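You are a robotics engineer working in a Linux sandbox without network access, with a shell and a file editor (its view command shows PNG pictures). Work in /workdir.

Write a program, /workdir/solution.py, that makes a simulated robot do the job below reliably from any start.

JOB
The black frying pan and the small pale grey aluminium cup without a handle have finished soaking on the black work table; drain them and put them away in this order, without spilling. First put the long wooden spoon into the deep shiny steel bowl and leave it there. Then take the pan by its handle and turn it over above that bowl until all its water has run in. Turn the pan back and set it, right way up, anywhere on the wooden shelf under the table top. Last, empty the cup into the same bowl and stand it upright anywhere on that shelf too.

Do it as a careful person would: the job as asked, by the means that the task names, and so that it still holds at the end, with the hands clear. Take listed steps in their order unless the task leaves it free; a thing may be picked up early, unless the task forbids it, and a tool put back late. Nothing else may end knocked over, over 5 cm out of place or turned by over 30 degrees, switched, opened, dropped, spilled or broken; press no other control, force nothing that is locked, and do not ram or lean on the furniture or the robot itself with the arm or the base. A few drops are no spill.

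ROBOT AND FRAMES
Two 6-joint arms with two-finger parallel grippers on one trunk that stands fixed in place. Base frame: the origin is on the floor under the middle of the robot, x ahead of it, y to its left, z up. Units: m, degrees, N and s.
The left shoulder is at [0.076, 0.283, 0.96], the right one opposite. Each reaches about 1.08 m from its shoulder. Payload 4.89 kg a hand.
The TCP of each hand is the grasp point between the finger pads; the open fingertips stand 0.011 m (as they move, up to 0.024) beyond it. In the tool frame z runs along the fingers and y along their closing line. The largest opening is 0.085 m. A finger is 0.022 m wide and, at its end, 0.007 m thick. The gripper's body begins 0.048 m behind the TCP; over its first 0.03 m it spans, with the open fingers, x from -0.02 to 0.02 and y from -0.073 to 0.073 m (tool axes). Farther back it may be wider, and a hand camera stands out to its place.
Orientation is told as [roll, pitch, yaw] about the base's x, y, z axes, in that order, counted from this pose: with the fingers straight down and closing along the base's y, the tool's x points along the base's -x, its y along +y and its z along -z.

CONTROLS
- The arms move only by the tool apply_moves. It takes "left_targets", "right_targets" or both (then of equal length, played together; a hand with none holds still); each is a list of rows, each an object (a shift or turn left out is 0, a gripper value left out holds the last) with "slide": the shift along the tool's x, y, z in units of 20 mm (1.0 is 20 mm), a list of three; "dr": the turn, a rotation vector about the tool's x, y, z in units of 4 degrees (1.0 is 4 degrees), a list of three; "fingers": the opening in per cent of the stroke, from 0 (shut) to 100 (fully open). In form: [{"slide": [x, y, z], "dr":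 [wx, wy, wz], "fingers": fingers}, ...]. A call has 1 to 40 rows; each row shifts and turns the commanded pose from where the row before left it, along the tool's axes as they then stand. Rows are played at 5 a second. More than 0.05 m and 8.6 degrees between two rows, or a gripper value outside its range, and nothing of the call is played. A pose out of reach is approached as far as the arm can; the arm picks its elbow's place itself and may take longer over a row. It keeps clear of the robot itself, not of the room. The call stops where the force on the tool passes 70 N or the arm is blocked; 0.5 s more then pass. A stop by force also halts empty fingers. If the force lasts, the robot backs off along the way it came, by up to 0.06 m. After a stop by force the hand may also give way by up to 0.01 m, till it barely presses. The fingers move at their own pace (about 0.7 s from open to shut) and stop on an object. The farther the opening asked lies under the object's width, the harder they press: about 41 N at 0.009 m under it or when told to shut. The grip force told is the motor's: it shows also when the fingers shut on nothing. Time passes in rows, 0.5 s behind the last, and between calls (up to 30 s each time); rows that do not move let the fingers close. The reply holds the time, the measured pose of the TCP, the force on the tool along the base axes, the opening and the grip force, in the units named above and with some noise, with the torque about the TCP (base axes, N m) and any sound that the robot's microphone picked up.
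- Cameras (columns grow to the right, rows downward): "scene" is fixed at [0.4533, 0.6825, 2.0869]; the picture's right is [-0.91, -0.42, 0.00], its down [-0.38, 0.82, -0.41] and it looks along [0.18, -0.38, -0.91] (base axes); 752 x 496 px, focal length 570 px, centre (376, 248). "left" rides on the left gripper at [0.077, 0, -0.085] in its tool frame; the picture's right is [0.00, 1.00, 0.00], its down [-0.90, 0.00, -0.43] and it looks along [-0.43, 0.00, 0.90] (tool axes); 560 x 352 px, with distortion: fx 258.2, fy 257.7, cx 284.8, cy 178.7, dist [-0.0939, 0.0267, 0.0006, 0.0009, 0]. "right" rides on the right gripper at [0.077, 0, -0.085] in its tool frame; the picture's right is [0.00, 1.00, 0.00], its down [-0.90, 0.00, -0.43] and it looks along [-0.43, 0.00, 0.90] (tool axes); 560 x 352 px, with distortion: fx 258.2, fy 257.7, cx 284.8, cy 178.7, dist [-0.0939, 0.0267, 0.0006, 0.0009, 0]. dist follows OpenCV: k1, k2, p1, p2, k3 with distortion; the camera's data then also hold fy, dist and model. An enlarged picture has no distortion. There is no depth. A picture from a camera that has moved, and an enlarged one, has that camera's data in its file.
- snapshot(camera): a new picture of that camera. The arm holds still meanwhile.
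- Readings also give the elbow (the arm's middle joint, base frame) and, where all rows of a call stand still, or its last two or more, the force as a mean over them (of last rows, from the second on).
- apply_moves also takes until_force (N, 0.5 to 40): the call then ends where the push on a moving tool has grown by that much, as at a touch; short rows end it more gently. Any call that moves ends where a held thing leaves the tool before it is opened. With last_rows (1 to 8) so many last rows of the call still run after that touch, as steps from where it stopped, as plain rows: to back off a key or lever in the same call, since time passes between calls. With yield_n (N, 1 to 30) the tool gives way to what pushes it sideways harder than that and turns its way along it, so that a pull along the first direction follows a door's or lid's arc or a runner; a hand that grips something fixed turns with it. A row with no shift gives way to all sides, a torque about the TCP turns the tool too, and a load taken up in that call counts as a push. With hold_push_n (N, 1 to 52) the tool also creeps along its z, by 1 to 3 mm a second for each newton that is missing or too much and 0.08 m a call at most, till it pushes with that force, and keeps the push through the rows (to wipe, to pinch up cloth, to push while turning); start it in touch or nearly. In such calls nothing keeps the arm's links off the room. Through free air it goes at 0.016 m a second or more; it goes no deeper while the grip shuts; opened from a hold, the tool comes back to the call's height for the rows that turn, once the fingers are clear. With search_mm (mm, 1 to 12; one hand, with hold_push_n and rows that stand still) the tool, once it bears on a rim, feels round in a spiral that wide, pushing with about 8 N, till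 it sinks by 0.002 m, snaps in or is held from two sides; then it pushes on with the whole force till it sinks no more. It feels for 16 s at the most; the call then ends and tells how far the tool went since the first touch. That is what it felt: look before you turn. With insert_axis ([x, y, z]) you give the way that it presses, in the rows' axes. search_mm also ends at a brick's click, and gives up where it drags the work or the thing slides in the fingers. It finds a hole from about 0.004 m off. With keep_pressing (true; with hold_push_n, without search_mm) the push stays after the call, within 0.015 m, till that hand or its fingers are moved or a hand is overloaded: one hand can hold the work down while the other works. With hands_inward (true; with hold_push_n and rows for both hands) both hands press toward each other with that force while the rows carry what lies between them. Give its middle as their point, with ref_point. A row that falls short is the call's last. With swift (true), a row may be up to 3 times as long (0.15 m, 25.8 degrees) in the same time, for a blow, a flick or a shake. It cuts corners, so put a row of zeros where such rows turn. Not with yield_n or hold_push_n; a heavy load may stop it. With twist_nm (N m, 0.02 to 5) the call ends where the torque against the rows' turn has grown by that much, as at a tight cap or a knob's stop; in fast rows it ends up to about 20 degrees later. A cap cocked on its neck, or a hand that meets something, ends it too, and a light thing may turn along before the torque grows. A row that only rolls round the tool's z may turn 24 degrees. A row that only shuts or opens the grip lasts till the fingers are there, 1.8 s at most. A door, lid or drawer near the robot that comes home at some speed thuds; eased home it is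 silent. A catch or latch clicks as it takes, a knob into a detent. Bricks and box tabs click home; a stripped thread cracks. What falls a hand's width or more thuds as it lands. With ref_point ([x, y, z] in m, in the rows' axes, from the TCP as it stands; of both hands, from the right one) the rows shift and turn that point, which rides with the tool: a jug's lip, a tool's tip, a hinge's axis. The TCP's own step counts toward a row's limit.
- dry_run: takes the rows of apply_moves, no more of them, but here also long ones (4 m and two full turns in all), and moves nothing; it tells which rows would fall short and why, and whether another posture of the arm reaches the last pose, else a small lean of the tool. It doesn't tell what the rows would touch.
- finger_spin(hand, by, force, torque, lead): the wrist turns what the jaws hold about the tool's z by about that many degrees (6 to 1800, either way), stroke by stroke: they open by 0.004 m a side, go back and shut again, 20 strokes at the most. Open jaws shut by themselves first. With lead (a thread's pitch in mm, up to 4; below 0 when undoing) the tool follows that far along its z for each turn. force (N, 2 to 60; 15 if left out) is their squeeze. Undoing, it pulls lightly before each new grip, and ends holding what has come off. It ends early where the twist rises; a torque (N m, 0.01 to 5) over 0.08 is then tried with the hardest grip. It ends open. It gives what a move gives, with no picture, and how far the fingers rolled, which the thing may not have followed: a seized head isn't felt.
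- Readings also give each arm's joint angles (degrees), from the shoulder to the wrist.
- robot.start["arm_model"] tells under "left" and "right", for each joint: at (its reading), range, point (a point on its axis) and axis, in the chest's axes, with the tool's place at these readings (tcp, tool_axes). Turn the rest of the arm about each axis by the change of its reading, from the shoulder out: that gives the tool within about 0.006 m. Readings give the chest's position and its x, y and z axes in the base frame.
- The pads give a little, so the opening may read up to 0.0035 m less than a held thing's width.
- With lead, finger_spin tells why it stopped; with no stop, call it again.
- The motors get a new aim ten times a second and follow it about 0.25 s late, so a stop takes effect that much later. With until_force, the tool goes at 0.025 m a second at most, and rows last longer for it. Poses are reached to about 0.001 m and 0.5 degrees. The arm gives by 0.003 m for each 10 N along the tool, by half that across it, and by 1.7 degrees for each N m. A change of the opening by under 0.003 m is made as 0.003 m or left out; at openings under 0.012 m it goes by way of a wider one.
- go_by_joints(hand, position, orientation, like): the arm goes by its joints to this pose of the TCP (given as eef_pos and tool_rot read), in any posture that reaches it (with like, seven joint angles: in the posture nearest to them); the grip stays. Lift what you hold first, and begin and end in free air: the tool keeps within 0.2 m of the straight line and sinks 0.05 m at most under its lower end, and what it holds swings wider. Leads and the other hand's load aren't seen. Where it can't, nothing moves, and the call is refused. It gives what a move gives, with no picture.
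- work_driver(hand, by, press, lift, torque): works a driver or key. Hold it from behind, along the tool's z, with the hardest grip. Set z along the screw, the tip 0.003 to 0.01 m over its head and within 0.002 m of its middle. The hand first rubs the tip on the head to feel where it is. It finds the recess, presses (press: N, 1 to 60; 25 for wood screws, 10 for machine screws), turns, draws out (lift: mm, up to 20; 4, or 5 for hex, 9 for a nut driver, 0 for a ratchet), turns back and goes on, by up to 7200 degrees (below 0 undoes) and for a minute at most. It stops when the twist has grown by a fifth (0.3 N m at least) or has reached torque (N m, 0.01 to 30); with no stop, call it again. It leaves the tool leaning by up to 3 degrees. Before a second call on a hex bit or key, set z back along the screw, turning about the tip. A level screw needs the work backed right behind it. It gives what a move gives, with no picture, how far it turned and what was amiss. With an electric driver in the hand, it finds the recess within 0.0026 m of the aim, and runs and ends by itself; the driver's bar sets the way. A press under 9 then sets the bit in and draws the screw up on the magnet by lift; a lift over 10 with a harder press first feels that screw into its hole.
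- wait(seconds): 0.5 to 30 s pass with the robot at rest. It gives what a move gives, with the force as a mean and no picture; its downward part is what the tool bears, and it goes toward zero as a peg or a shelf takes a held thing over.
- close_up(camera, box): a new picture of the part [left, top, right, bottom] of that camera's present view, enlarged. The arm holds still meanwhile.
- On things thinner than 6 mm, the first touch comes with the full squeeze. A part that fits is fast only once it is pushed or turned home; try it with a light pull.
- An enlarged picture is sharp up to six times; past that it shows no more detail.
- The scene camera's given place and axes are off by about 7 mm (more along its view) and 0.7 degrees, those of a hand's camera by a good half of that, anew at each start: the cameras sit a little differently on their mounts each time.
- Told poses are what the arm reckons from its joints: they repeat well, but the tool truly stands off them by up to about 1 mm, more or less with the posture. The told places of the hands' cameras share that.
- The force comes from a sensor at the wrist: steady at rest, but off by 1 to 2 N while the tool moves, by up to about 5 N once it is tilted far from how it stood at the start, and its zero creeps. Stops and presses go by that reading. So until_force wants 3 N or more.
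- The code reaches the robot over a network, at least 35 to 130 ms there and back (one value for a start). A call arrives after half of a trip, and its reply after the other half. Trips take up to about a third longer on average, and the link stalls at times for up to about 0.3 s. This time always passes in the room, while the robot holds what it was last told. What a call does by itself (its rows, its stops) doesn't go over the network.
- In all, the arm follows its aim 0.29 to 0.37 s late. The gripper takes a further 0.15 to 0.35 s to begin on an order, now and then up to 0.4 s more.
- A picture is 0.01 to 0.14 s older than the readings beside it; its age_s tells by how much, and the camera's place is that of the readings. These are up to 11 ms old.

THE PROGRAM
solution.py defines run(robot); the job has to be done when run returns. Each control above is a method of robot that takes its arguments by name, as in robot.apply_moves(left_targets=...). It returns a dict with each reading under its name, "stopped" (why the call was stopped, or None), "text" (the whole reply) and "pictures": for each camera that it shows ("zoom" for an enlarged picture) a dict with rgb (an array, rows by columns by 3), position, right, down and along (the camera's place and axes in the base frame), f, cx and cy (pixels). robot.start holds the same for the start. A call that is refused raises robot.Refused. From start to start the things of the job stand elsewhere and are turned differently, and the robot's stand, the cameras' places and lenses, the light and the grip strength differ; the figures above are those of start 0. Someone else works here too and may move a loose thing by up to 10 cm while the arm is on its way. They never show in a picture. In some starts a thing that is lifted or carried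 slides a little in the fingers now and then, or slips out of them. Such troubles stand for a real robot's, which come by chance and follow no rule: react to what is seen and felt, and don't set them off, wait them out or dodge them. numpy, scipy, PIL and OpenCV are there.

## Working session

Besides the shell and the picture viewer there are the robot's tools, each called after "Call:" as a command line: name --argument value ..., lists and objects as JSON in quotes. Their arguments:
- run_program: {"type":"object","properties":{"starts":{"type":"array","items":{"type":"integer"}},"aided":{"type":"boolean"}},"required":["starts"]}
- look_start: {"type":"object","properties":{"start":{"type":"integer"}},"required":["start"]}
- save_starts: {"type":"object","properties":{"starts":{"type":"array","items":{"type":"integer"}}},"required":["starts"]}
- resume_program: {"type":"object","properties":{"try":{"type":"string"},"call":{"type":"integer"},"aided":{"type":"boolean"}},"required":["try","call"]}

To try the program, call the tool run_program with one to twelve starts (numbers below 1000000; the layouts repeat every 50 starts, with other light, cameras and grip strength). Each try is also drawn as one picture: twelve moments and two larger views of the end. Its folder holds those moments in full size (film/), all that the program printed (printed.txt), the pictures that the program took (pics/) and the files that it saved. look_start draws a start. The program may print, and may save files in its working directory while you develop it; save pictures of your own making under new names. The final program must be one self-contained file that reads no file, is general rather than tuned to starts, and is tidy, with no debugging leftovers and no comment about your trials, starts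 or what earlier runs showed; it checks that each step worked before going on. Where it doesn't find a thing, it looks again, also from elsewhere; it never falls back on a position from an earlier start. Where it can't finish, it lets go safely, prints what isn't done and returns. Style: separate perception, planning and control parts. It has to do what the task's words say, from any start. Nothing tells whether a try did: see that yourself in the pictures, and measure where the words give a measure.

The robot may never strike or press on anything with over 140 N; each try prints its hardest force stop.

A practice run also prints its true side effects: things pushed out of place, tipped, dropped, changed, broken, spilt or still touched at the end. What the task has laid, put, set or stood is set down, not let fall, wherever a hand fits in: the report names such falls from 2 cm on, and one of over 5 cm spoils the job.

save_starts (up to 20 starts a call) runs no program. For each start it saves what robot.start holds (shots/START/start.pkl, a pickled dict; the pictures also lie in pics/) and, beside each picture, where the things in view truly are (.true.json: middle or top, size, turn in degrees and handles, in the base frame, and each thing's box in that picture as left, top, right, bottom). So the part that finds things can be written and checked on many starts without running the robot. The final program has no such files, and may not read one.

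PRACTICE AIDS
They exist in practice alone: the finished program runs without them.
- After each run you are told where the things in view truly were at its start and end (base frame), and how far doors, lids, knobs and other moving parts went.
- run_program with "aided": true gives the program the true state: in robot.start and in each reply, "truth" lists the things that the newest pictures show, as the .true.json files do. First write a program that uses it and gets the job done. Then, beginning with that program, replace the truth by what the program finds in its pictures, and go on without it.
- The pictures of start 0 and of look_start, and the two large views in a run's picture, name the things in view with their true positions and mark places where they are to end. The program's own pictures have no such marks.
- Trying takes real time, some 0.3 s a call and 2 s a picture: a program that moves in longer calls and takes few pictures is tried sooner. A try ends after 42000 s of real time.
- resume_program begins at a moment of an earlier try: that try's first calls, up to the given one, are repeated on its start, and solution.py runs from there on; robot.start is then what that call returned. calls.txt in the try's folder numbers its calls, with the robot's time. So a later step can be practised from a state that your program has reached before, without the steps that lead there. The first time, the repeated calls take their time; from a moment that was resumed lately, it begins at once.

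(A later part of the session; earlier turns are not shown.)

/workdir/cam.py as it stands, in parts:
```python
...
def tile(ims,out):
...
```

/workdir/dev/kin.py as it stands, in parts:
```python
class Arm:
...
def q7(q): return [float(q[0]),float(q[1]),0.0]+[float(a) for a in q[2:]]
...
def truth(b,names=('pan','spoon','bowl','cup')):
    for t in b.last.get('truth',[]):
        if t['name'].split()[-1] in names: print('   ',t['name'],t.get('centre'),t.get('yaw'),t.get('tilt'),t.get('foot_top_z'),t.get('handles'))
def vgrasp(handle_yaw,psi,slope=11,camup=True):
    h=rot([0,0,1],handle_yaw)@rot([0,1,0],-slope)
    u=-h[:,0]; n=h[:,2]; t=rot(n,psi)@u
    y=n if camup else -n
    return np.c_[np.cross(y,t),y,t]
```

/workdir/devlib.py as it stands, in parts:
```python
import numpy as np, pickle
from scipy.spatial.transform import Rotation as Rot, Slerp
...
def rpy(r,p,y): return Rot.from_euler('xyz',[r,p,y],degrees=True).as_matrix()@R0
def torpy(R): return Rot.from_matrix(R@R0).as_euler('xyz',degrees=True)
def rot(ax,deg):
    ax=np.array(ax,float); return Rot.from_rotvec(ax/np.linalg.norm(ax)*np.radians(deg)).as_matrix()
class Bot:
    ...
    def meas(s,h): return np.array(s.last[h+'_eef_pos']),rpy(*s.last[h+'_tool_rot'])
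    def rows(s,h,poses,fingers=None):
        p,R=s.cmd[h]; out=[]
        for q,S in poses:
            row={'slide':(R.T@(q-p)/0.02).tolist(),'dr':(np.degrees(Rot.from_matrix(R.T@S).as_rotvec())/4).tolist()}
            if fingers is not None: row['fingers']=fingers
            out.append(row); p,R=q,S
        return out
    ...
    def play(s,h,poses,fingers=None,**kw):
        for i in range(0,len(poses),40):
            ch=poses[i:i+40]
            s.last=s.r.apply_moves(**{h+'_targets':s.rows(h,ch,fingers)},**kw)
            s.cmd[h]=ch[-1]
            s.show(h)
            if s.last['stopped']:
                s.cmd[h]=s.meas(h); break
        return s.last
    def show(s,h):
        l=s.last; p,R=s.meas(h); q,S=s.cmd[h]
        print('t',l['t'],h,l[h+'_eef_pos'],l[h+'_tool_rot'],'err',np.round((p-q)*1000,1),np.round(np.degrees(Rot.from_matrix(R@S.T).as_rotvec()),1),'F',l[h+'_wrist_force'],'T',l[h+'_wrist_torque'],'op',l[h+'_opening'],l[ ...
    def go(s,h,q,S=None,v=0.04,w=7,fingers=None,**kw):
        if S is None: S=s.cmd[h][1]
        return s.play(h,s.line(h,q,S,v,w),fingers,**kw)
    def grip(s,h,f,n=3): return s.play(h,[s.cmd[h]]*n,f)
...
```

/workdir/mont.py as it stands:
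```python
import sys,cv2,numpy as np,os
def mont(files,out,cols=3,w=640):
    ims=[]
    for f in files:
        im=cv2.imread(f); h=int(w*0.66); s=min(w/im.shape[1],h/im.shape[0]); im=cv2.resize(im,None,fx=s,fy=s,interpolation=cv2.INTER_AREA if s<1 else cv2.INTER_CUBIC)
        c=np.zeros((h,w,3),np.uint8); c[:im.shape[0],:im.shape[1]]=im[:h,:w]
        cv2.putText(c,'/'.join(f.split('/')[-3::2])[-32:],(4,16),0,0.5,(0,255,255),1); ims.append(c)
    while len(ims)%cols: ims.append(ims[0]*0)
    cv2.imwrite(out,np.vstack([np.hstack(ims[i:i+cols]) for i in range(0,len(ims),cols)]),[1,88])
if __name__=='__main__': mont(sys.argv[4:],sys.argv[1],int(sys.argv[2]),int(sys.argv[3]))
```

View /workdir/v/a.jpg

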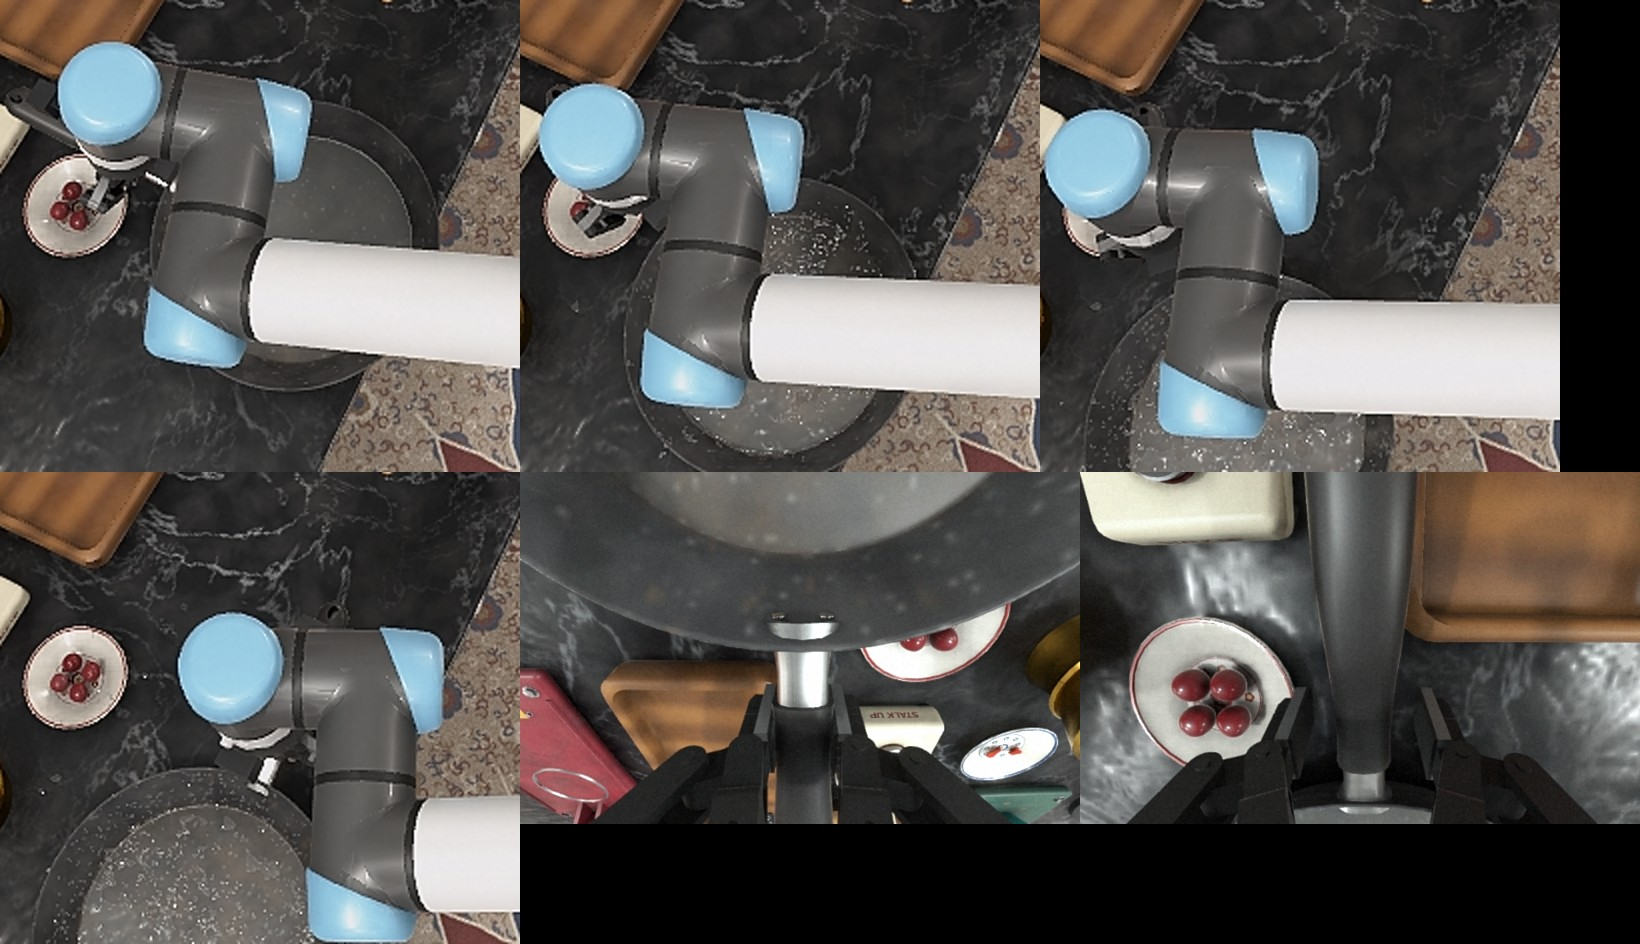

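```bash
cd /workdir; cat >> dev/kin.py <<'E'
def look(b,c='scene',names=('pan',)):
    b.last=b.r.snapshot(camera=c); truth(b,names)
def joints(b,h,p,R,like=None):
    kw={} if like is None else {'like':q7(like)}
    b.last=b.r.go_by_joints(hand=h,position=[float(a) for a in p],orientation=torpy(R).tolist(),**kw); b.cmd[h]=(np.array(p,float),R); b.show(h)
def feel(b,h='left',t=1.0):
    b.last=b.r.wait(seconds=t); print('   mean F',b.last[h+'_mean force'],'T',b.last[h+'_wrist_torque'],'op',b.last[h+'_opening'],b.last[h+'_grasp_force'])
E
cat dev/lib0.py dev/kin.py > devlib.py
cat > dev/e4.py <<'E'
def run(robot):
    b=Bot(robot)
    hy=152; d=rot([0,0,1],hy)@[1,0,0]
    hp=np.array([0.464,0.862,0.992])   # r=0.247
    def at(r): return hp+(r-0.247)*d+[0,0,(r-0.247)*np.tan(np.radians(11))]
    for psi,r in((90,0.185),(70,0.19)):
        S=vgrasp(hy,psi); g=at(r)
        b.go('left',g-0.08*S[:,2],S,fingers=60,v=0.02); feel(b)
        b.go('left',g-0.004*S[:,2],S,v=0.01); look(b,'left')
        b.grip('left',0); feel(b)
        p=b.cmd['left'][0]
        for k in (0.005,0.01,0.02,0.03,0.04):
            b.go('left',p+[0,0,k],v=0.002); feel(b); look(b,'left')
        b.go('left',p,v=0.002); b.grip('left',60); look(b,'left')
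        b.go('left',g-0.08*S[:,2],S,v=0.02)
E
cat devlib.py dev/e4.py > solution.py
```

```text
(no output)
```

Call:
resume_program --try "006_start0" --call 41 --aided true

```text
start 0: the program ran to its end; ended at 139 s after 50 calls; force stops 0; side effects: spilled 15 ml or g; something was spilt; picture: runs/007_start0/film.png
truly, at the start (base frame, m): wooden spoon middle [0.731, 0.5, 0.984], turned -90.0 degrees; deep steel bowl middle [0.679, 0.142, 0.978], turned 111.0 degrees; frying pan middle [0.818, 0.5, 0.971], turned 0.0 degrees; aluminium cup middle [0.671, -0.114, 0.968], turned -49.0 degrees
truly, at the end (base frame, m): wooden spoon middle [0.679, 0.214, 1.035], turned -90.0 degrees; deep steel bowl middle [0.679, 0.142, 0.978], turned 112.0 degrees; frying pan middle [0.608, 0.781, 0.971], turned 150.0 degrees; aluminium cup middle [0.671, -0.114, 0.968], turned -49.0 degrees; brass pestle middle [0.875, 0.835, 0.998], turned -90.0 degrees
truly, parts that move: cherry stoner plunger slides from 0 (shut) to 22 (open) mm: -0 at the start, -0 to -0 on the way, -0 at the end
.5129, 0.832, 0.9824] [85.7, 11.6, -48.4] err [ 1.5 -0.6 -3.8] [0.6 1.2 0. ] F [1.3, -1.4, -7.5] T [0.59, 0.53, 0.08] op 0.0188 40.6 q [-63.3, 10.4, 0.0, 124.7, 40.7, -69.2, 76.8] stop None []
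   mean F [1.18, -1.21, -7.52] T [0.58, 0.52, 0.1] op 0.0188 40.7
    frying pan [0.606, 0.783, 0.973] 150.0 1 [0.927, 1.018] [[0.469, 0.863, 0.995]]
t 116.9 left [0.5131, 0.8319, 0.9868] [85.5, 12.0, -48.5] err [ 1.7 -0.7 -4.4] [ 0.8  1.6 -0. ] F [1.3, -2.0, -8.4] T [0.68, 0.85, 0.16] op 0.0188 40.6 q [-63.3, 9.9, 0.0, 124.3, 39.5, -69.2, 76.3] stop None []
   mean F [1.46, -1.81, -8.41] T [0.67, 0.83, 0.14] op 0.0188 40.8
    frying pan [0.607, 0.783, 0.976] 150.0 1 [0.927, 1.024] [[0.469, 0.863, 1.0]]
t 120.5 left [0.5129, 0.8324, 0.9981] [85.7, 10.7, -48.4] err [ 1.5 -0.2 -3.1] [-0.   0.6  0. ] F [0.7, 0.0, -8.5] T [0.75, 1.09, 0.01] op 0.0204 40.7 q [-63.4, 8.7, 0.0, 123.7, 37.9, -69.0, 77.6] stop None []
   mean F [1.11, -0.23, -8.69] T [0.75, 1.05, 0.02] op 0.0207 40.6
    frying pan [0.606, 0.783, 0.983] 150.0 4 [0.925, 1.041] [[0.469, 0.862, 1.014]]
t 124.4 left [0.5129, 0.8327, 1.0077] [85.9, 10.2, -48.5] err [ 1.5  0.1 -3.5] [-0.3  0.1 -0.1] F [0.9, -0.9, -8.9] T [0.77, 1.12, 0.07] op 0.0216 40.7 q [-63.6, 7.7, 0.0, 123.1, 36.5, -68.7, 78.2] stop None []
   mean F [0.81, -0.9, -8.63] T [0.75, 1.11, 0.11] op 0.0216 40.9
    frying pan [0.606, 0.783, 0.989] 150.0 5 [0.923, 1.054] [[0.471, 0.863, 1.024]]
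t 128.2 left [0.513, 0.8324, 1.0175] [85.8, 10.3, -48.5] err [ 1.6 -0.2 -3.7] [-0.3  0.3 -0.1] F [0.6, -0.7, -8.8] T [0.79, 1.16, 0.03] op 0.0224 41.4 q [-63.5, 6.7, 0.0, 122.5, 34.8, -68.8, 78.1] stop None []
   mean F [0.49, -0.5, -8.78] T [0.79, 1.14, 0.0] op 0.0224 40.6
    frying pan [0.606, 0.783, 0.995] 150.0 7 [0.921, 1.068] [[0.472, 0.862, 1.036]]
t 134.7 left [0.5121, 0.8318, 0.9793] [86.2, 9.8, -48.5] err [ 0.7 -0.8 -1.9] [-0.4 -0.4 -0.2] F [-0.5, 0.3, 2.0] T [0.41, 0.41, 0.09] op 0.0188 40.9 q [-63.7, 10.9, 0.0, 125.2, 42.1, -68.6, 78.7] stop None []
t 137.6 left [0.5125, 0.8317, 0.9798] [86.0, 10.2, -48.5] err [ 1.1 -0.9 -1.4] [-0.2  0.1 -0.1] F [0.0, -0.1, -0.5] T [0.1, -0.07, -0.06] op 0.0512 0.1 q [-63.6, 10.8, 0.0, 125.0, 41.5, -68.7, 78.2] stop None []
    frying pan [0.608, 0.781, 0.971] 150.0 0 [0.928, 1.014] [[0.47, 0.862, 0.992]]
t 139.3 left [0.4567, 0.7801, 0.9825] [85.9, 10.2, -48.5] err [ 1.4 -1.4 -3.6] [-0.3  0.1 -0.1] F [0.8, -0.7, -0.6] T [0.12, -0.08, 0.08] op 0.0512 0.0 q [-69.3, 0.3, 0.0, 136.6, 42.4, -63.0, 77.7] stop None []
```

```bash
cd /workdir; cut -c1-200 runs/007_start0/printed.txt | head -24
```

```text
t 67.6 left [0.4817, 0.7612, 0.9795] [89.7, 10.9, -28.1] err [ 0.5 -1.1 -0.4] [-0.3  0.1 -0. ] F [1.2, -0.7, -0.9] T [0.12, -0.07, 0.12] op 0.0512 0.0 q [-46.3, 7.3, 0.0, 132.8, 49.8, -105.7, 79.2] st
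   mean F [0.86, -0.56, -0.87] T [0.12, -0.08, 0.08] op 0.0512 0.0
t 71.6 left [0.5172, 0.8291, 0.9787] [89.7, 10.9, -28.1] err [ 0.3 -0.3 -1.2] [-0.3  0.1 -0. ] F [0.8, -0.6, -0.6] T [0.07, -0.06, 0.05] op 0.0512 0.0 q [-49.5, 14.9, 0.0, 123.0, 47.6, -102.5, 79.2] s
    frying pan [0.605, 0.787, 0.971] 152.0 0 [0.928, 1.014] [[0.464, 0.862, 0.992]]
t 73.9 left [0.5168, 0.8289, 0.9781] [89.6, 11.7, -28.1] err [-0.1 -0.5 -1.8] [-0.   0.8 -0. ] F [-0.4, -0.8, -0.6] T [0.07, 0.5, -0.09] op 0.0188 40.9 q [-49.5, 14.9, 0.0, 123.1, 47.6, -102.4, 78.4] 
   mean F [0.02, -0.66, -0.46] T [0.33, 0.42, 0.27] op 0.0188 40.5
t 76.9 left [0.5173, 0.8291, 0.9826] [89.6, 12.6, -28.1] err [ 0.4 -0.3 -2.3] [ 0.4  1.6 -0. ] F [0.9, -0.7, -8.3] T [0.57, 0.79, 0.0] op 0.0188 41.1 q [-49.5, 14.4, 0.0, 122.7, 46.7, -102.5, 77.5] st
   mean F [0.86, -0.93, -8.23] T [0.54, 0.79, -0.01] op 0.0188 40.6
    frying pan [0.605, 0.787, 0.974] 152.0 1 [0.927, 1.021] [[0.465, 0.863, 0.998]]
t 80.1 left [0.5177, 0.8291, 0.9874] [89.6, 12.9, -28.1] err [ 0.8 -0.3 -2.5] [ 0.5  1.9 -0. ] F [1.1, -0.8, -8.5] T [0.6, 1.01, 0.07] op 0.0193 40.5 q [-49.4, 13.9, 0.0, 122.4, 45.9, -102.6, 77.1] st
   mean F [0.95, -0.9, -8.64] T [0.61, 0.98, 0.07] op 0.0193 41.1
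    frying pan [0.606, 0.787, 0.977] 152.0 2 [0.926, 1.028] [[0.466, 0.863, 1.004]]
t 84.0 left [0.5179, 0.8297, 0.999] [89.8, 11.3, -28.1] err [ 1.   0.3 -0.9] [-0.   0.4 -0.1] F [1.2, -0.7, -8.3] T [0.62, 1.11, 0.11] op 0.0207 40.3 q [-49.4, 12.7, 0.0, 121.8, 44.2, -102.6, 78.8] st
   mean F [0.94, -1.13, -8.23] T [0.61, 1.1, 0.1] op 0.0207 41.3
    frying pan [0.606, 0.787, 0.985] 151.0 4 [0.923, 1.047] [[0.467, 0.863, 1.017]]
t 87.8 left [0.518, 0.8293, 1.0084] [89.9, 11.1, -28.0] err [ 1.1 -0.1 -1.5] [-0.   0.1  0. ] F [1.2, 0.0, -8.7] T [0.68, 1.11, 0.08] op 0.0216 40.6 q [-49.3, 11.7, 0.0, 121.3, 43.0, -102.7, 78.9] sto
   mean F [1.05, 0.05, -8.57] T [0.64, 1.09, 0.1] op 0.0216 40.9
    frying pan [0.605, 0.786, 0.991] 151.0 6 [0.92, 1.061] [[0.468, 0.862, 1.028]]
t 91.5 left [0.5177, 0.8296, 1.0178] [90.0, 11.1, -28.0] err [ 0.8  0.2 -2.1] [ 0.   0.1 -0. ] F [1.3, -0.5, -8.6] T [0.69, 1.08, 0.13] op 0.0224 40.4 q [-49.4, 10.6, 0.0, 120.8, 41.4, -102.6, 78.9] s
   mean F [1.06, -0.43, -8.49] T [0.72, 1.08, 0.13] op 0.0224 40.9
    frying pan [0.603, 0.784, 0.997] 149.0 9 [0.915, 1.08] [[0.469, 0.863, 1.04]]
t 98.3 left [0.5181, 0.829, 0.9785] [89.8, 11.0, -28.1] err [ 1.2 -0.4 -1.4] [-0.2  0.1 -0.1] F [-0.6, 0.1, -0.7] T [0.15, 0.82, -0.13] op 0.0193 40.9 q [-49.4, 15.0, 0.0, 122.9, 47.7, -102.5, 79.0] s
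t 101.2 left [0.518, 0.8289, 0.9785] [89.8, 11.1, -28.0] err [ 1.1 -0.5 -1.4] [-0.1  0.2  0. ] F [1.4, -0.4, -0.2] T [0.05, -0.03, 0.1] op 0.0512 0.1 q [-49.3, 15.1, 0.0, 122.9, 47.8, -102.7, 78.9] st
    frying pan [0.607, 0.782, 0.971] 150.0 0 [0.928, 1.014] [[0.468, 0.862, 0.992]]
```

```bash
cd /workdir; for r in 004 005 006 007; do echo $r; ls -l --time-style=full-iso runs/${r}_start0 | awk '{print $7,$9}' | cut -c1-8,19- | tr '\n' ' '; echo; done; ls -l --time-style=full-iso runs/006_start0/pics/*.png runs/007_start0/pics/*.png runs/005_start0/pics/*.png| awk '{print substr($7,1,8),$9}'; ls -l --time-style=full-iso dev/ | awk '{print substr($7,1,8),$9}'; sed -n 25,30p runs/007_start0/printed.txt | cut -c1-200
```

```text
004
  00:00:00 calls.txt 10:05:21 film 00:00:00 film.png 10:05:10 pics 10:05:08 printed.txt 10:04:16 solution.py 
005
  00:00:00 calls.txt 10:10:10 film 00:00:00 film.png 10:09:20 pics 10:09:20 printed.txt 10:07:25 solution.py 
006
  00:00:00 calls.txt 11:34:34 film 00:00:00 film.png 11:25:34 pics 11:25:34 printed.txt 10:13:50 solution.py 
007
  00:00:00 calls.txt 15:47:48 film 00:00:00 film.png 15:32:59 pics 15:37:20 printed.txt 11:36:54 solution.py 
00:00:00 runs/005_start0/pics/000_left.png
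00:00:00 runs/005_start0/pics/000_right.png
00:00:00 runs/005_start0/pics/000_scene.png
00:00:00 runs/005_start0/pics/004_left.png
00:00:00 runs/005_start0/pics/007_left.png
00:00:00 runs/005_start0/pics/010_left.png
00:00:00 runs/005_start0/pics/011_scene.png
00:00:00 runs/005_start0/pics/014_left.png
00:00:00 runs/005_start0/pics/017_left.png
00:00:00 runs/005_start0/pics/019_scene.png
00:00:00 runs/005_start0/pics/024_left.png
00:00:00 runs/005_start0/pics/026_left.png
00:00:00 runs/005_start0/pics/029_scene.png
00:00:00 runs/005_start0/pics/031_scene.png
00:00:00 runs/005_start0/pics/033_scene.png
00:00:00 runs/005_start0/pics/035_scene.png
00:00:00 runs/005_start0/pics/037_scene.png
00:00:00 runs/005_start0/pics/038_left.png
00:00:00 runs/005_start0/pics/040_scene.png
00:00:00 runs/006_start0/pics/020_scene.png
00:00:00 runs/006_start0/pics/028_left.png
00:00:00 runs/006_start0/pics/031_scene.png
00:00:00 runs/006_start0/pics/033_scene.png
00:00:00 runs/006_start0/pics/035_scene.png
00:00:00 runs/006_start0/pics/037_scene.png
00:00:00 runs/006_start0/pics/040_scene.png
00:00:00 runs/006_start0/pics/044_scene.png
00:00:00 runs/006_start0/pics/045_left.png
00:00:00 runs/006_start0/pics/049_left.png
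00:00:00 runs/007_start0/pics/054_left.png
00:00:00 runs/007_start0/pics/059_left.png
00:00:00 runs/007_start0/pics/065_left.png
00:00:00 runs/007_start0/pics/068_left.png
00:00:00 runs/007_start0/pics/072_left.png
00:00:00 runs/007_start0/pics/076_left.png
00:00:00 runs/007_start0/pics/079_left.png
00:00:00 runs/007_start0/pics/083_left.png
00:00:00 runs/007_start0/pics/089_left.png
00:00:00 runs/007_start0/pics/095_left.png
00:00:00 runs/007_start0/pics/099_left.png
00:00:00 runs/007_start0/pics/102_left.png
00:00:00 runs/007_start0/pics/106_left.png
00:00:00 runs/007_start0/pics/109_left.png
00:00:00 runs/007_start0/pics/113_left.png
 
10:03:20 e1.py
10:06:37 e2.py
10:13:04 e3.py
11:36:17 e4.py
11:36:17 kin.py
10:03:20 lib0.py
t 102.9 left [0.4818, 0.7617, 0.9774] [89.8, 11.1, -28.0] err [ 0.6 -0.6 -2.5] [-0.1  0.2  0. ] F [0.8, 0.0, 0.6] T [-0.06, 0.05, 0.04] op 0.0512 0.0 q [-46.2, 7.8, 0.0, 132.9, 50.5, -105.8, 78.9] sto
t 104.5 left [0.4563, 0.7805, 0.9842] [86.2, 10.3, -48.2] err [ 1.  -1.  -1.9] [-0.  -0.   0.1] F [0.9, -1.6, -0.6] T [0.13, -0.09, 0.16] op 0.0512 0.1 q [-69.2, 0.1, 0.0, 136.6, 42.5, -63.3, 77.8] st
   mean F [0.83, -1.52, -0.63] T [0.13, -0.09, 0.14] op 0.0512 0.1
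t 108.6 left [0.5126, 0.8315, 0.9783] [86.2, 10.3, -48.3] err [ 1.2 -1.1 -2.9] [-0. -0.  0.] F [0.7, -1.9, -0.7] T [0.12, -0.12, 0.19] op 0.0512 0.2 q [-63.4, 11.0, 0.0, 125.2, 42.2, -69.0, 78.3] stop
    frying pan [0.607, 0.782, 0.971] 150.0 0 [0.928, 1.014] [[0.468, 0.862, 0.992]]
t 110.7 left [0.5127, 0.8316, 0.9799] [86.0, 11.1, -48.3] err [ 1.3 -1.  -1.3] [0.4 0.7 0.1] F [-0.3, -1.3, 2.8] T [0.35, 0.39, -0.07] op 0.0188 40.9 q [-63.4, 10.8, 0.0, 125.1, 41.8, -69.1, 77.3] sto
```

```bash
cd /workdir; python3 -c "
from cam import *
P='runs/007_start0/pics/'
ims=[cv2.resize(cv2.rotate(cv2.imread(P+f'{n:03d}_left.png'),cv2.ROTATE_90_COUNTERCLOCKWISE),None,fx=1.1,fy=1.1) for n in (54,59,72,76,83,109)]
F='runs/007_start0/film/'
import glob
fl=sorted(glob.glob(F+'*')); print(fl)
fs=[cv2.imread(f) for f in fl]; print(fs[0].shape)
h,w=fs[0].shape[:2]
fs=[cv2.resize(f[int(h*.62):,int(w*.15):int(w*.55)],(480,300),interpolation=cv2.INTER_CUBIC) for f in fs[-8:]]
tile([ims[:5],fs[:4],fs[4:]],'v/a.jpg')"
```

```text
['runs/007_start0/film/00_21s.png', 'runs/007_start0/film/01_35s.png', 'runs/007_start0/film/02_41s.png', 'runs/007_start0/film/03_54s.png', 'runs/007_start0/film/04_64s.png', 'runs/007_start0/film/05_72s.png', 'runs/007_start0/film/06_84s.png', 'runs/007_start0/film/07_89s.png', 'runs/007_start0/film/08_105s.png', 'runs/007_start0/film/09_117s.png', 'runs/007_start0/film/10_124s.png', 'runs/007_start0/film/11_139s.png']
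(400, 640, 3)
```

View /workdir/v/a.jpg

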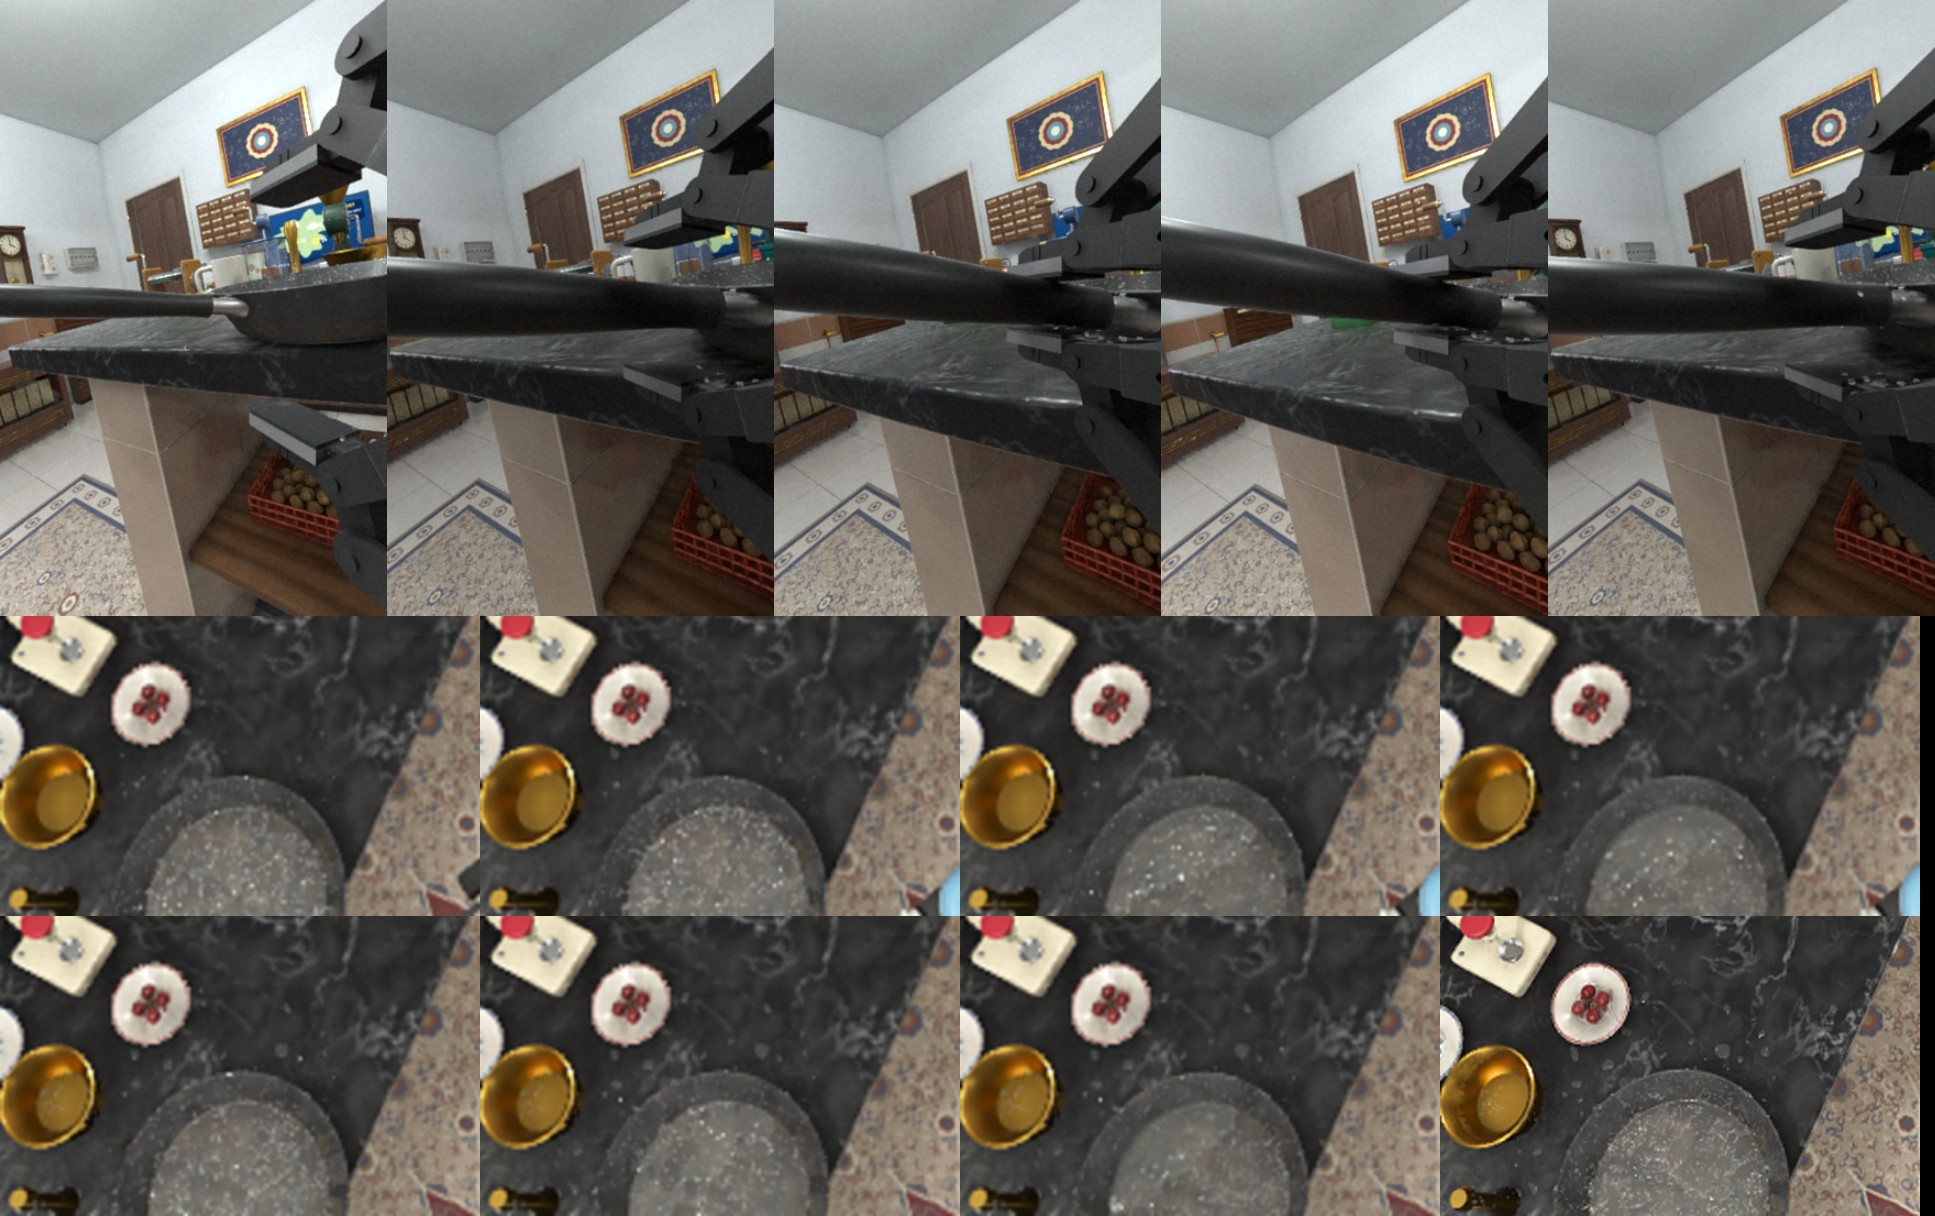

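```bash
cd /workdir; sed -n 17,26p runs/006_start0/calls.txt; python3 - <<'E'
s=open('dev/lib0.py').read()
s=s.replace("import numpy as np, pickle","import numpy as np, pickle, time\nclass Woke(Exception): pass")
s=s.replace("p,R=s.cmd[h]; out=[]","p,R=s.meas(h); out=[]")
s=s.replace("""            s.last=s.r.apply_moves(**{h+'_targets':s.rows(h,ch,fingers)},**kw)
""","""            t0=time.time(); ts=s.last['t']
            s.last=s.r.apply_moves(**{h+'_targets':s.rows(h,ch,fingers)},**kw)
            s.real=time.time()-t0; s.sim=s.last['t']-ts
""")
s=s.replace("""            if s.last['stopped']:""","""            if s.real>20+6*s.sim: raise Woke()
            if s.last['stopped']:""")
s=s.replace("print('t',l['t'],h,","print('t',l['t'],'real',round(s.real,1),h[0],").replace("s.n=0","s.n=0; s.real=0")
s=s.replace("'q',l[h+'_joint angles'],'stop',l['stopped'],list(l.get('pictures',{})))","'q',np.round(l[h+'_joint angles']).astype(int).tolist(),l['stopped'] or '')")
s+='''
def ease(n): 
    k=np.arange(1,n+1)/n; return 0.5-0.5*np.cos(np.pi*k)
def run(robot):
    try: main(robot)
    except Woke: print('WOKE')
'''
open('dev/lib0.py','w').write(s)
E
cat dev/lib0.py dev/kin.py > devlib.py
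cat > dev/e5.py <<'E'
def main(robot):
    b=Bot(robot)
    z=b.meas('left')[0][2]
    key=np.array([[0.73,0.5,0,-11],[0.69,0.52,0,-11],[0.68,0.56,0,-11],[0.68,0.60,-8,-10],[0.68,0.64,-18,-8],[0.68,0.68,-30,-4],[0.68,0.72,-45,0],[0.68,0.74,-65,0],[0.68,0.74,-90,0],[0.68,0.74,-120,0],[0.68,0.74,-150,0],[0.68,0.74,-180,0]])
    for a,c in zip(key[:-1],key[1:]):
        ps=[]
        for k in ease(15):
            x,y,th,pi=a+(c-a)*k; Z=rot([0,0,1],th)
            ps.append((np.array([x,y,z])+Z@[0.18,0,0],Z@rpy(0,pi,0)@rot([0,0,1],180)))
        b.play('left',ps)
    look(b)
E
cat devlib.py dev/e5.py > solution.py
```

```text
17 24.8 s apply_moves
18 28.2 s apply_moves
19 31.6 s apply_moves
20 33.2 s apply_moves
21 34.6 s apply_moves
22 34.7 s snapshot
23 36.7 s apply_moves
24 38.5 s apply_moves
25 38.7 s snapshot
26 41.1 s apply_moves
```

Call:
resume_program --try "006_start0" --call 23 --aided true

```text
start 0: the program ran to its end; ended at 80 s after 12 calls; force stops 0; side effects: frying pan is still touched; picture: runs/008_start0/film.png
truly, at the start (base frame, m): wooden spoon middle [0.731, 0.5, 0.984], turned -90.0 degrees; deep steel bowl middle [0.679, 0.142, 0.978], turned 111.0 degrees; frying pan middle [0.818, 0.5, 0.971], turned 0.0 degrees; aluminium cup middle [0.671, -0.114, 0.968], turned -49.0 degrees
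truly, at the end (base frame, m): wooden spoon middle [0.679, 0.214, 1.035], turned -90.0 degrees; deep steel bowl middle [0.679, 0.142, 0.978], turned 112.0 degrees; frying pan middle [0.595, 0.742, 0.972], turned -179.0 degrees; aluminium cup middle [0.671, -0.114, 0.968], turned -49.0 degrees; brass pestle middle [0.875, 0.835, 0.998], turned -90.0 degrees; sour cherry middle [0.894, 0.601, 0.942], turned -90.0 degrees; sour cherry middle [0.894, 0.578, 0.942], turned -90.0 degrees; saucer middle [0.905, 0.59, 0.937], turned -90.0 degrees; sour cherry middle [0.917, 0.601, 0.942], turned -90.0 degrees; brass mortar middle [0.94, 0.74, 0.964], turned -90.0 degrees; sour cherry middle [0.917, 0.578, 0.942], turned -90.0 degrees
truly, parts that move: cherry stoner plunger slides from 0 (shut) to 22 (open) mm: -0 at the start, -0 to -0 on the way, -0 at the end
t 41.5 real 14.2 l [0.8705, 0.5193, 0.9774] [0.0, 10.9, -179.8] err [ 0.5 -0.7 -0.7] [-0.   0.1  0.2] F [0.5, 0.0, 0.7] T [-0.2, 0.18, 0.11] op 0.0241 40.7 q [-17, 41, 0, 62, 113, 87, 163] 
t 45.2 real 10.5 l [0.8603, 0.5603, 0.979] [0.1, 10.9, -179.4] err [0.3 0.3 0.9] [-0.1  0.1  0.6] F [0.2, -1.4, 0.6] T [-0.01, -0.17, 0.4] op 0.0241 40.6 q [-21, 40, 0, 62, 113, 86, 160] 
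t 49.0 real 11.0 l [0.8583, 0.5753, 0.9775] [0.1, 10.2, 172.0] err [ 0.1  0.4 -0.6] [-0.1 -0.2 -0. ] F [0.2, -1.2, 0.6] T [-0.14, -0.11, 0.31] op 0.0241 40.5 q [-22, 41, 0, 61, 111, 85, 150] 
t 52.8 real 11.1 l [0.8511, 0.5842, 0.9784] [-0.2, 8.1, 161.9] err [-0.1 -0.2  0.3] [ 0.2 -0.2 -0.1] F [-0.7, -1.4, -0.2] T [-0.23, -0.19, 0.35] op 0.0241 40.7 q [-23, 42, 0, 59, 107, 85, 139] 
t 56.7 real 11.1 l [0.8366, 0.5906, 0.9778] [0.1, 4.2, 150.1] err [ 0.7  0.6 -0.3] [-0.2 -0.1  0.1] F [-0.3, -1.2, -0.6] T [-0.13, -0.22, 0.26] op 0.0241 40.4 q [-23, 42, 0, 57, 102, 87, 127] 
t 60.5 real 10.6 l [0.807, 0.5931, 0.9783] [0.1, -0.1, 134.8] err [-0.3  0.4  0.2] [ 0.   0.1 -0.2] F [-0.4, -1.0, 0.4] T [-0.24, -0.13, 0.32] op 0.0241 40.9 q [-23, 39, 0, 61, 100, 90, 112] 
t 64.3 real 11.4 l [0.7553, 0.5777, 0.9784] [0.3, -0.2, 115.1] err [-0.8  0.8  0.3] [0.1 0.4 0.1] F [-1.4, -0.3, 0.6] T [-0.1, -0.04, 0.35] op 0.0241 40.0 q [-24, 32, 0, 73, 105, 90, 92] 
t 68.3 real 12.3 l [0.6797, 0.561, 0.9776] [0.0, -0.2, 89.8] err [-0.3  1.  -0.5] [ 0.2 -0.  -0.2] F [-1.8, 0.8, 0.6] T [-0.16, 0.08, 0.33] op 0.0241 40.8 q [-25, 21, 0, 89, 110, 90, 65] 
t 72.2 real 10.6 l [0.5906, 0.5848, 0.9776] [0.1, -0.1, 60.2] err [ 0.6  0.7 -0.5] [0.1 0.  0.2] F [-0.8, 1.5, 1.2] T [0.15, 0.14, 0.4] op 0.0241 40.9 q [-31, 11, 0, 103, 114, 90, 29] 
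t 75.9 real 10.1 l [0.5253, 0.6511, 0.9779] [-0.1, -0.3, 29.9] err [ 1.2  1.1 -0.2] [ 0.1 -0.3 -0.1] F [-1.0, 0.0, 1.4] T [0.29, 0.13, 0.32] op 0.0241 40.8 q [-41, 6, 0, 109, 115, 90, -12] 
t 79.8 real 10.1 l [0.501, 0.7403, 0.9778] [0.1, -0.1, 0.2] err [ 1.   0.3 -0.3] [ 0.1 -0.1  0.2] F [-0.6, 1.6, 0.8] T [0.17, -0.17, 0.51] op 0.0241 40.5 q [-50, 9, 0, 105, 114, 90, -50] 
    frying pan [0.595, 0.742, 0.972] -179.0 0 [0.928, 1.017] [[0.435, 0.739, 0.995]]
```

```bash
cd /workdir; tail -2 runs/008_start0/calls.txt; cat >> dev/kin.py <<'E'
def hgrasp(handle_yaw,psi,alpha,side=1,slope=11):
    h=rot([0,0,1],handle_yaw)@rot([0,1,0],-slope)
    u=-h[:,0]; n=h[:,2]; l=np.cross(n,u); a=np.radians(alpha); p=np.radians(psi)
    w=-l*side*np.cos(a)+n*np.sin(a); t=u*np.cos(p)-w*np.sin(p); x=w*np.cos(p)+u*np.sin(p)
    return np.c_[x,np.cross(t,x),t]
def smooth(b,h,q,S=None,T=2.0,fingers=None,**kw):
    p,R=b.meas(h); q=np.array(q,float); S=b.cmd[h][1] if S is None else S
    rv=Rot.from_matrix(S@R.T).as_rotvec()
    return b.play(h,[(p+(q-p)*k,Rot.from_rotvec(rv*k).as_matrix()@R) for k in ease(int(T*5))],fingers,**kw)
E
cat dev/lib0.py dev/kin.py > devlib.py
cat > dev/e6.py <<'E'
def main(robot):
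    b=Bot(robot)
    b.grip('left',45,1); b.grip('left',70,1); p,R=b.meas('left'); b.go('left',p+[0,0,0.13],R); look(b,'left')
    hy=181; d=rot([0,0,1],hy)@[1,0,0]
    hp=np.array([0.435,0.739,0.992])
    def at(r): return hp+(r-0.247)*d+[0,0,(r-0.247)*np.tan(np.radians(11))]
    A=Arm(pickle.load(open('/workdir/shots/0/start.pkl','rb')),'left')
    first=True
    for psi,al,r in((37,0,0.185),):
        S=hgrasp(hy,psi,al); g=at(r)-0.005*S[:,2]; out=S[:,0]*np.cos(np.radians(psi))-S[:,2]*np.sin(np.radians(psi))
        if first:
            joints(b,'left',g+0.06*out+[0,0,0.14],S,[-52,0,134,36,-84,-99]); first=False
        b.go('left',g+0.06*out,S,fingers=60,v=0.03); feel(b)
        smooth(b,'left',g,S,2); look(b,'left')
        b.grip('left',32,1); b.grip('left',0,1); feel(b)
        p=b.meas('left')[0]
        for k in (0.008,0.02,0.035):
            smooth(b,'left',p+[0,0,k],S,2); feel(b); look(b,'left')
        feel(b,t=5); look(b,'left')
E
cat devlib.py dev/e6.py > solution.py
```

```text
34 79.8 s apply_moves
35 79.9 s snapshot
```

Call:
resume_program --try "008_start0" --call 35 --aided true

```text
start 0: the program crashed; ended at 96 s after 9 calls; force stops 0; side effects: frying pan is still touched; picture: runs/009_start0/film.png
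truly, at the start (base frame, m): wooden spoon middle [0.731, 0.5, 0.984], turned -90.0 degrees; deep steel bowl middle [0.679, 0.142, 0.978], turned 111.0 degrees; frying pan middle [0.818, 0.5, 0.971], turned 0.0 degrees; aluminium cup middle [0.671, -0.114, 0.968], turned -49.0 degrees
truly, at the end (base frame, m): wooden spoon middle [0.679, 0.214, 1.035], turned -90.0 degrees; deep steel bowl middle [0.679, 0.142, 0.978], turned 112.0 degrees; frying pan middle [0.594, 0.743, 0.971], turned -180.0 degrees; aluminium cup middle [0.671, -0.114, 0.968], turned -49.0 degrees; brass pestle middle [0.875, 0.835, 0.998], turned -90.0 degrees; sour cherry middle [0.894, 0.601, 0.942], turned -90.0 degrees; sour cherry middle [0.894, 0.578, 0.942], turned -90.0 degrees; saucer middle [0.905, 0.59, 0.937], turned -90.0 degrees; sour cherry middle [0.917, 0.601, 0.942], turned -90.0 degrees; brass mortar middle [0.94, 0.74, 0.964], turned -90.0 degrees
truly, parts that move: cherry stoner plunger slides from 0 (shut) to 22 (open) mm: -0 at the start, -0 to -0 on the way, -0 at the end
t 82.2 real 7.4 l [0.501, 0.7401, 0.9777] [0.2, -0.1, -0.4] err [0.1 0.1 0. ] [ 0.1 -0.  -0.5] F [-0.4, -0.3, 1.3] T [0.05, -0.07, 0.01] op 0.0384 0.0 q [-50, 9, 0, 105, 114, 90, -51] 
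t 83.8 real 5.5 l [0.501, 0.7402, 0.9776] [-0.3, -0.3, -0.4] err [ 0.1  0.2 -0.1] [-0.4 -0.2 -0.5] F [-0.2, -0.1, 1.2] T [0.02, -0.04, 0.01] op 0.0596 0.2 q [-50, 10, 0, 104, 114, 90, -51] 
t 85.4 real 4.8 l [0.5019, 0.7393, 1.108] [-0.3, 0.0, 0.1] err [ 0.9 -0.9  0.4] [0.  0.3 0.5] F [-0.4, -0.2, 0.4] T [0.03, -0.07, 0.0] op 0.0596 0.1 q [-50, 5, 0, 90, 95, 90, -50] 
    frying pan [0.594, 0.741, 0.971] -179.0 0 [0.928, 1.014] [[0.435, 0.739, 0.992]]
t 89.8 real 4.8 l [0.4941, 0.6771, 1.1206] [-81.2, -6.6, 127.5] err [-0.1  0.1 -0.1] [ 0. -0.  0.] F [0.4, -1.1, -0.8] T [0.16, -0.12, 0.09] op 0.0596 0.0 q [-53, -17, 0, 124, 7, -75, -99] 
t 91.6 real 5.2 l [0.4943, 0.677, 0.9805] [-81.3, -6.6, 127.5] err [ 0.1 -0.  -0.2] [ 0.1 -0.1 -0. ] F [0.6, -0.5, 0.2] T [0.04, 0.0, 0.05] op 0.0515 0.1 q [-53, -5, 0, 138, 34, -75, -99] 
   mean F [0.82, -0.38, 0.15] T [0.05, 0.01, 0.05] op 0.0515 0.1
t 96.0 real 7.5 l [0.4932, 0.7371, 0.9808] [-81.2, -6.6, 127.6] err [0.1 0.1 0.1] [ 0.  -0.   0.1] F [1.3, -2.0, -0.5] T [0.17, -0.08, 0.22] op 0.0512 0.1 q [-61, 0, 0, 134, 34, -68, -100] 
    frying pan [0.594, 0.743, 0.971] -180.0 0 [0.928, 1.014] [[0.435, 0.743, 0.992]]
Traceback (most recent call last):
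  File "solution.py", line 50, in run
    try: main(robot)
         ~~~~^^^^^^^
  File "solution.py", line 124, in main
    b.grip('left',32,1); b.grip('left',0,1); feel(b)
    ~~~~~~^^^^^^^^^^^^^
  File "solution.py", line 43, in grip
    def grip(s,h,f,n=3): return s.play(h,[s.cmd[h]]*n,f)
                                ~~~~~~^^^^^^^^^^^^^^^^^^
  File "solution.py", line 28, in play
    t0=time.time(); ts=s.last['t']
                       ~~~~~~^^^^^
KeyError: 't'
```

```bash
cd /workdir; tail -4 runs/009_start0/calls.txt; python3 - <<'E'
s=open('dev/kin.py').read()
s=s.replace("b.last=b.r.snapshot(camera=c); truth(b,names)","r=b.r.snapshot(camera=c); b.last['truth']=r.get('truth',[]); truth(b,names); return r['pictures'][c]")
open('dev/kin.py','w').write(s)
E
cat dev/lib0.py dev/kin.py > devlib.py
cat > dev/e7.py <<'E'
def main(robot):
    b=Bot(robot); S=b.cmd['left'][1]
    b.grip('left',32,1); b.grip('left',0,1); feel(b); look(b,'left')
    p=b.meas('left')[0]
    for k in (0.008,0.02,0.035):
        smooth(b,'left',p+[0,0,k],S,2); feel(b); look(b,'left')
    feel(b,t=5); look(b,'left')
E
cat devlib.py dev/e7.py > solution.py
```

```text
41 91.6 s apply_moves
42 93.2 s wait
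43 96.0 s apply_moves
44 96.2 s snapshot
```

Call:
resume_program --try "009_start0" --call 43 --aided true

```text
start 0: the program ran to its end; ended at 114 s after 11 calls; force stops 0; side effects: frying pan is still touched; picture: runs/010_start0/film.png
truly, at the start (base frame, m): wooden spoon middle [0.731, 0.5, 0.984], turned -90.0 degrees; deep steel bowl middle [0.679, 0.142, 0.978], turned 111.0 degrees; frying pan middle [0.818, 0.5, 0.971], turned 0.0 degrees; aluminium cup middle [0.671, -0.114, 0.968], turned -49.0 degrees
truly, at the end (base frame, m): wooden spoon middle [0.679, 0.214, 1.035], turned -90.0 degrees; deep steel bowl middle [0.679, 0.142, 0.978], turned 112.0 degrees; frying pan middle [0.594, 0.742, 0.997], turned 176.0 degrees; aluminium cup middle [0.671, -0.114, 0.968], turned -49.0 degrees; brass pestle middle [0.875, 0.835, 0.998], turned -90.0 degrees; sour cherry middle [0.894, 0.601, 0.942], turned -90.0 degrees; sour cherry middle [0.894, 0.578, 0.942], turned -90.0 degrees; saucer middle [0.905, 0.59, 0.937], turned -90.0 degrees
t 97.4 real 3.0 l [0.4933, 0.7369, 0.9809] [-81.2, -6.7, 127.4] err [0.  0.  0.1] [ 0.1 -0.1 -0. ] F [0.3, -1.5, -0.9] T [0.16, -0.15, 0.12] op 0.0272 0.0 q [-61, 0, 0, 134, 34, -68, -100] 
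t 100.0 real 5.9 l [0.4932, 0.7369, 0.9805] [-80.4, -7.2, 127.3] err [-0.1  0.  -0.3] [-0.   0.9 -0. ] F [0.8, -1.3, -0.8] T [0.08, 0.46, 0.14] op 0.0196 40.6 q [-61, 0, 0, 133, 32, -68, -101] 
   mean F [1.1, -1.27, -1.02] T [0.01, 0.45, 0.12] op 0.0196 41.0
    frying pan [0.595, 0.743, 0.972] -180.0 0 [0.928, 1.017] [[0.436, 0.743, 0.995]]
t 104.6 real 6.7 l [0.4937, 0.7372, 0.9875] [-79.4, -7.5, 127.2] err [ 0.5  0.2 -1. ] [-0.4  1.8  0. ] F [0.4, -1.1, -9.3] T [0.07, 1.41, 0.07] op 0.0196 40.6 q [-61, -1, 0, 132, 29, -68, -102] 
   mean F [0.62, -1.13, -9.26] T [0.06, 1.43, 0.11] op 0.0199 40.6
    frying pan [0.595, 0.744, 0.977] -180.0 2 [0.926, 1.028] [[0.436, 0.744, 1.003]]
t 109.1 real 6.8 l [0.4926, 0.7362, 1.0014] [-83.4, -5.3, 127.8] err [-0.6 -0.8  0.9] [ 0.3 -2.7  0.2] F [0.8, -1.6, -8.5] T [-0.03, 1.43, 0.06] op 0.0199 40.4 q [-61, -3, 0, 134, 34, -67, -98] 
   mean F [0.66, -1.27, -9.32] T [0.05, 1.39, 0.1] op 0.0199 41.0
    frying pan [0.594, 0.743, 0.999] -180.0 3 [0.944, 1.053] [[0.434, 0.743, 1.013]]
t 113.7 real 90.7 l [0.4929, 0.7373, 1.0158] [-81.0, -6.6, 127.3] err [-0.3  0.3  0.3] [-0.1  0.  -0.1] F [1.3, -0.6, -9.1] T [0.06, 1.44, 0.08] op 0.0224 40.3 q [-61, -5, 0, 131, 26, -67, -100] 
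WOKE
```

```bash
cd /workdir; python3 mont.py v/a.jpg 3 600 $(ls runs/009_start0/pics/*left.png | tail -1)  $(ls runs/010_start0/pics/*left.png | tail -5)
```

```text
(no output)
```

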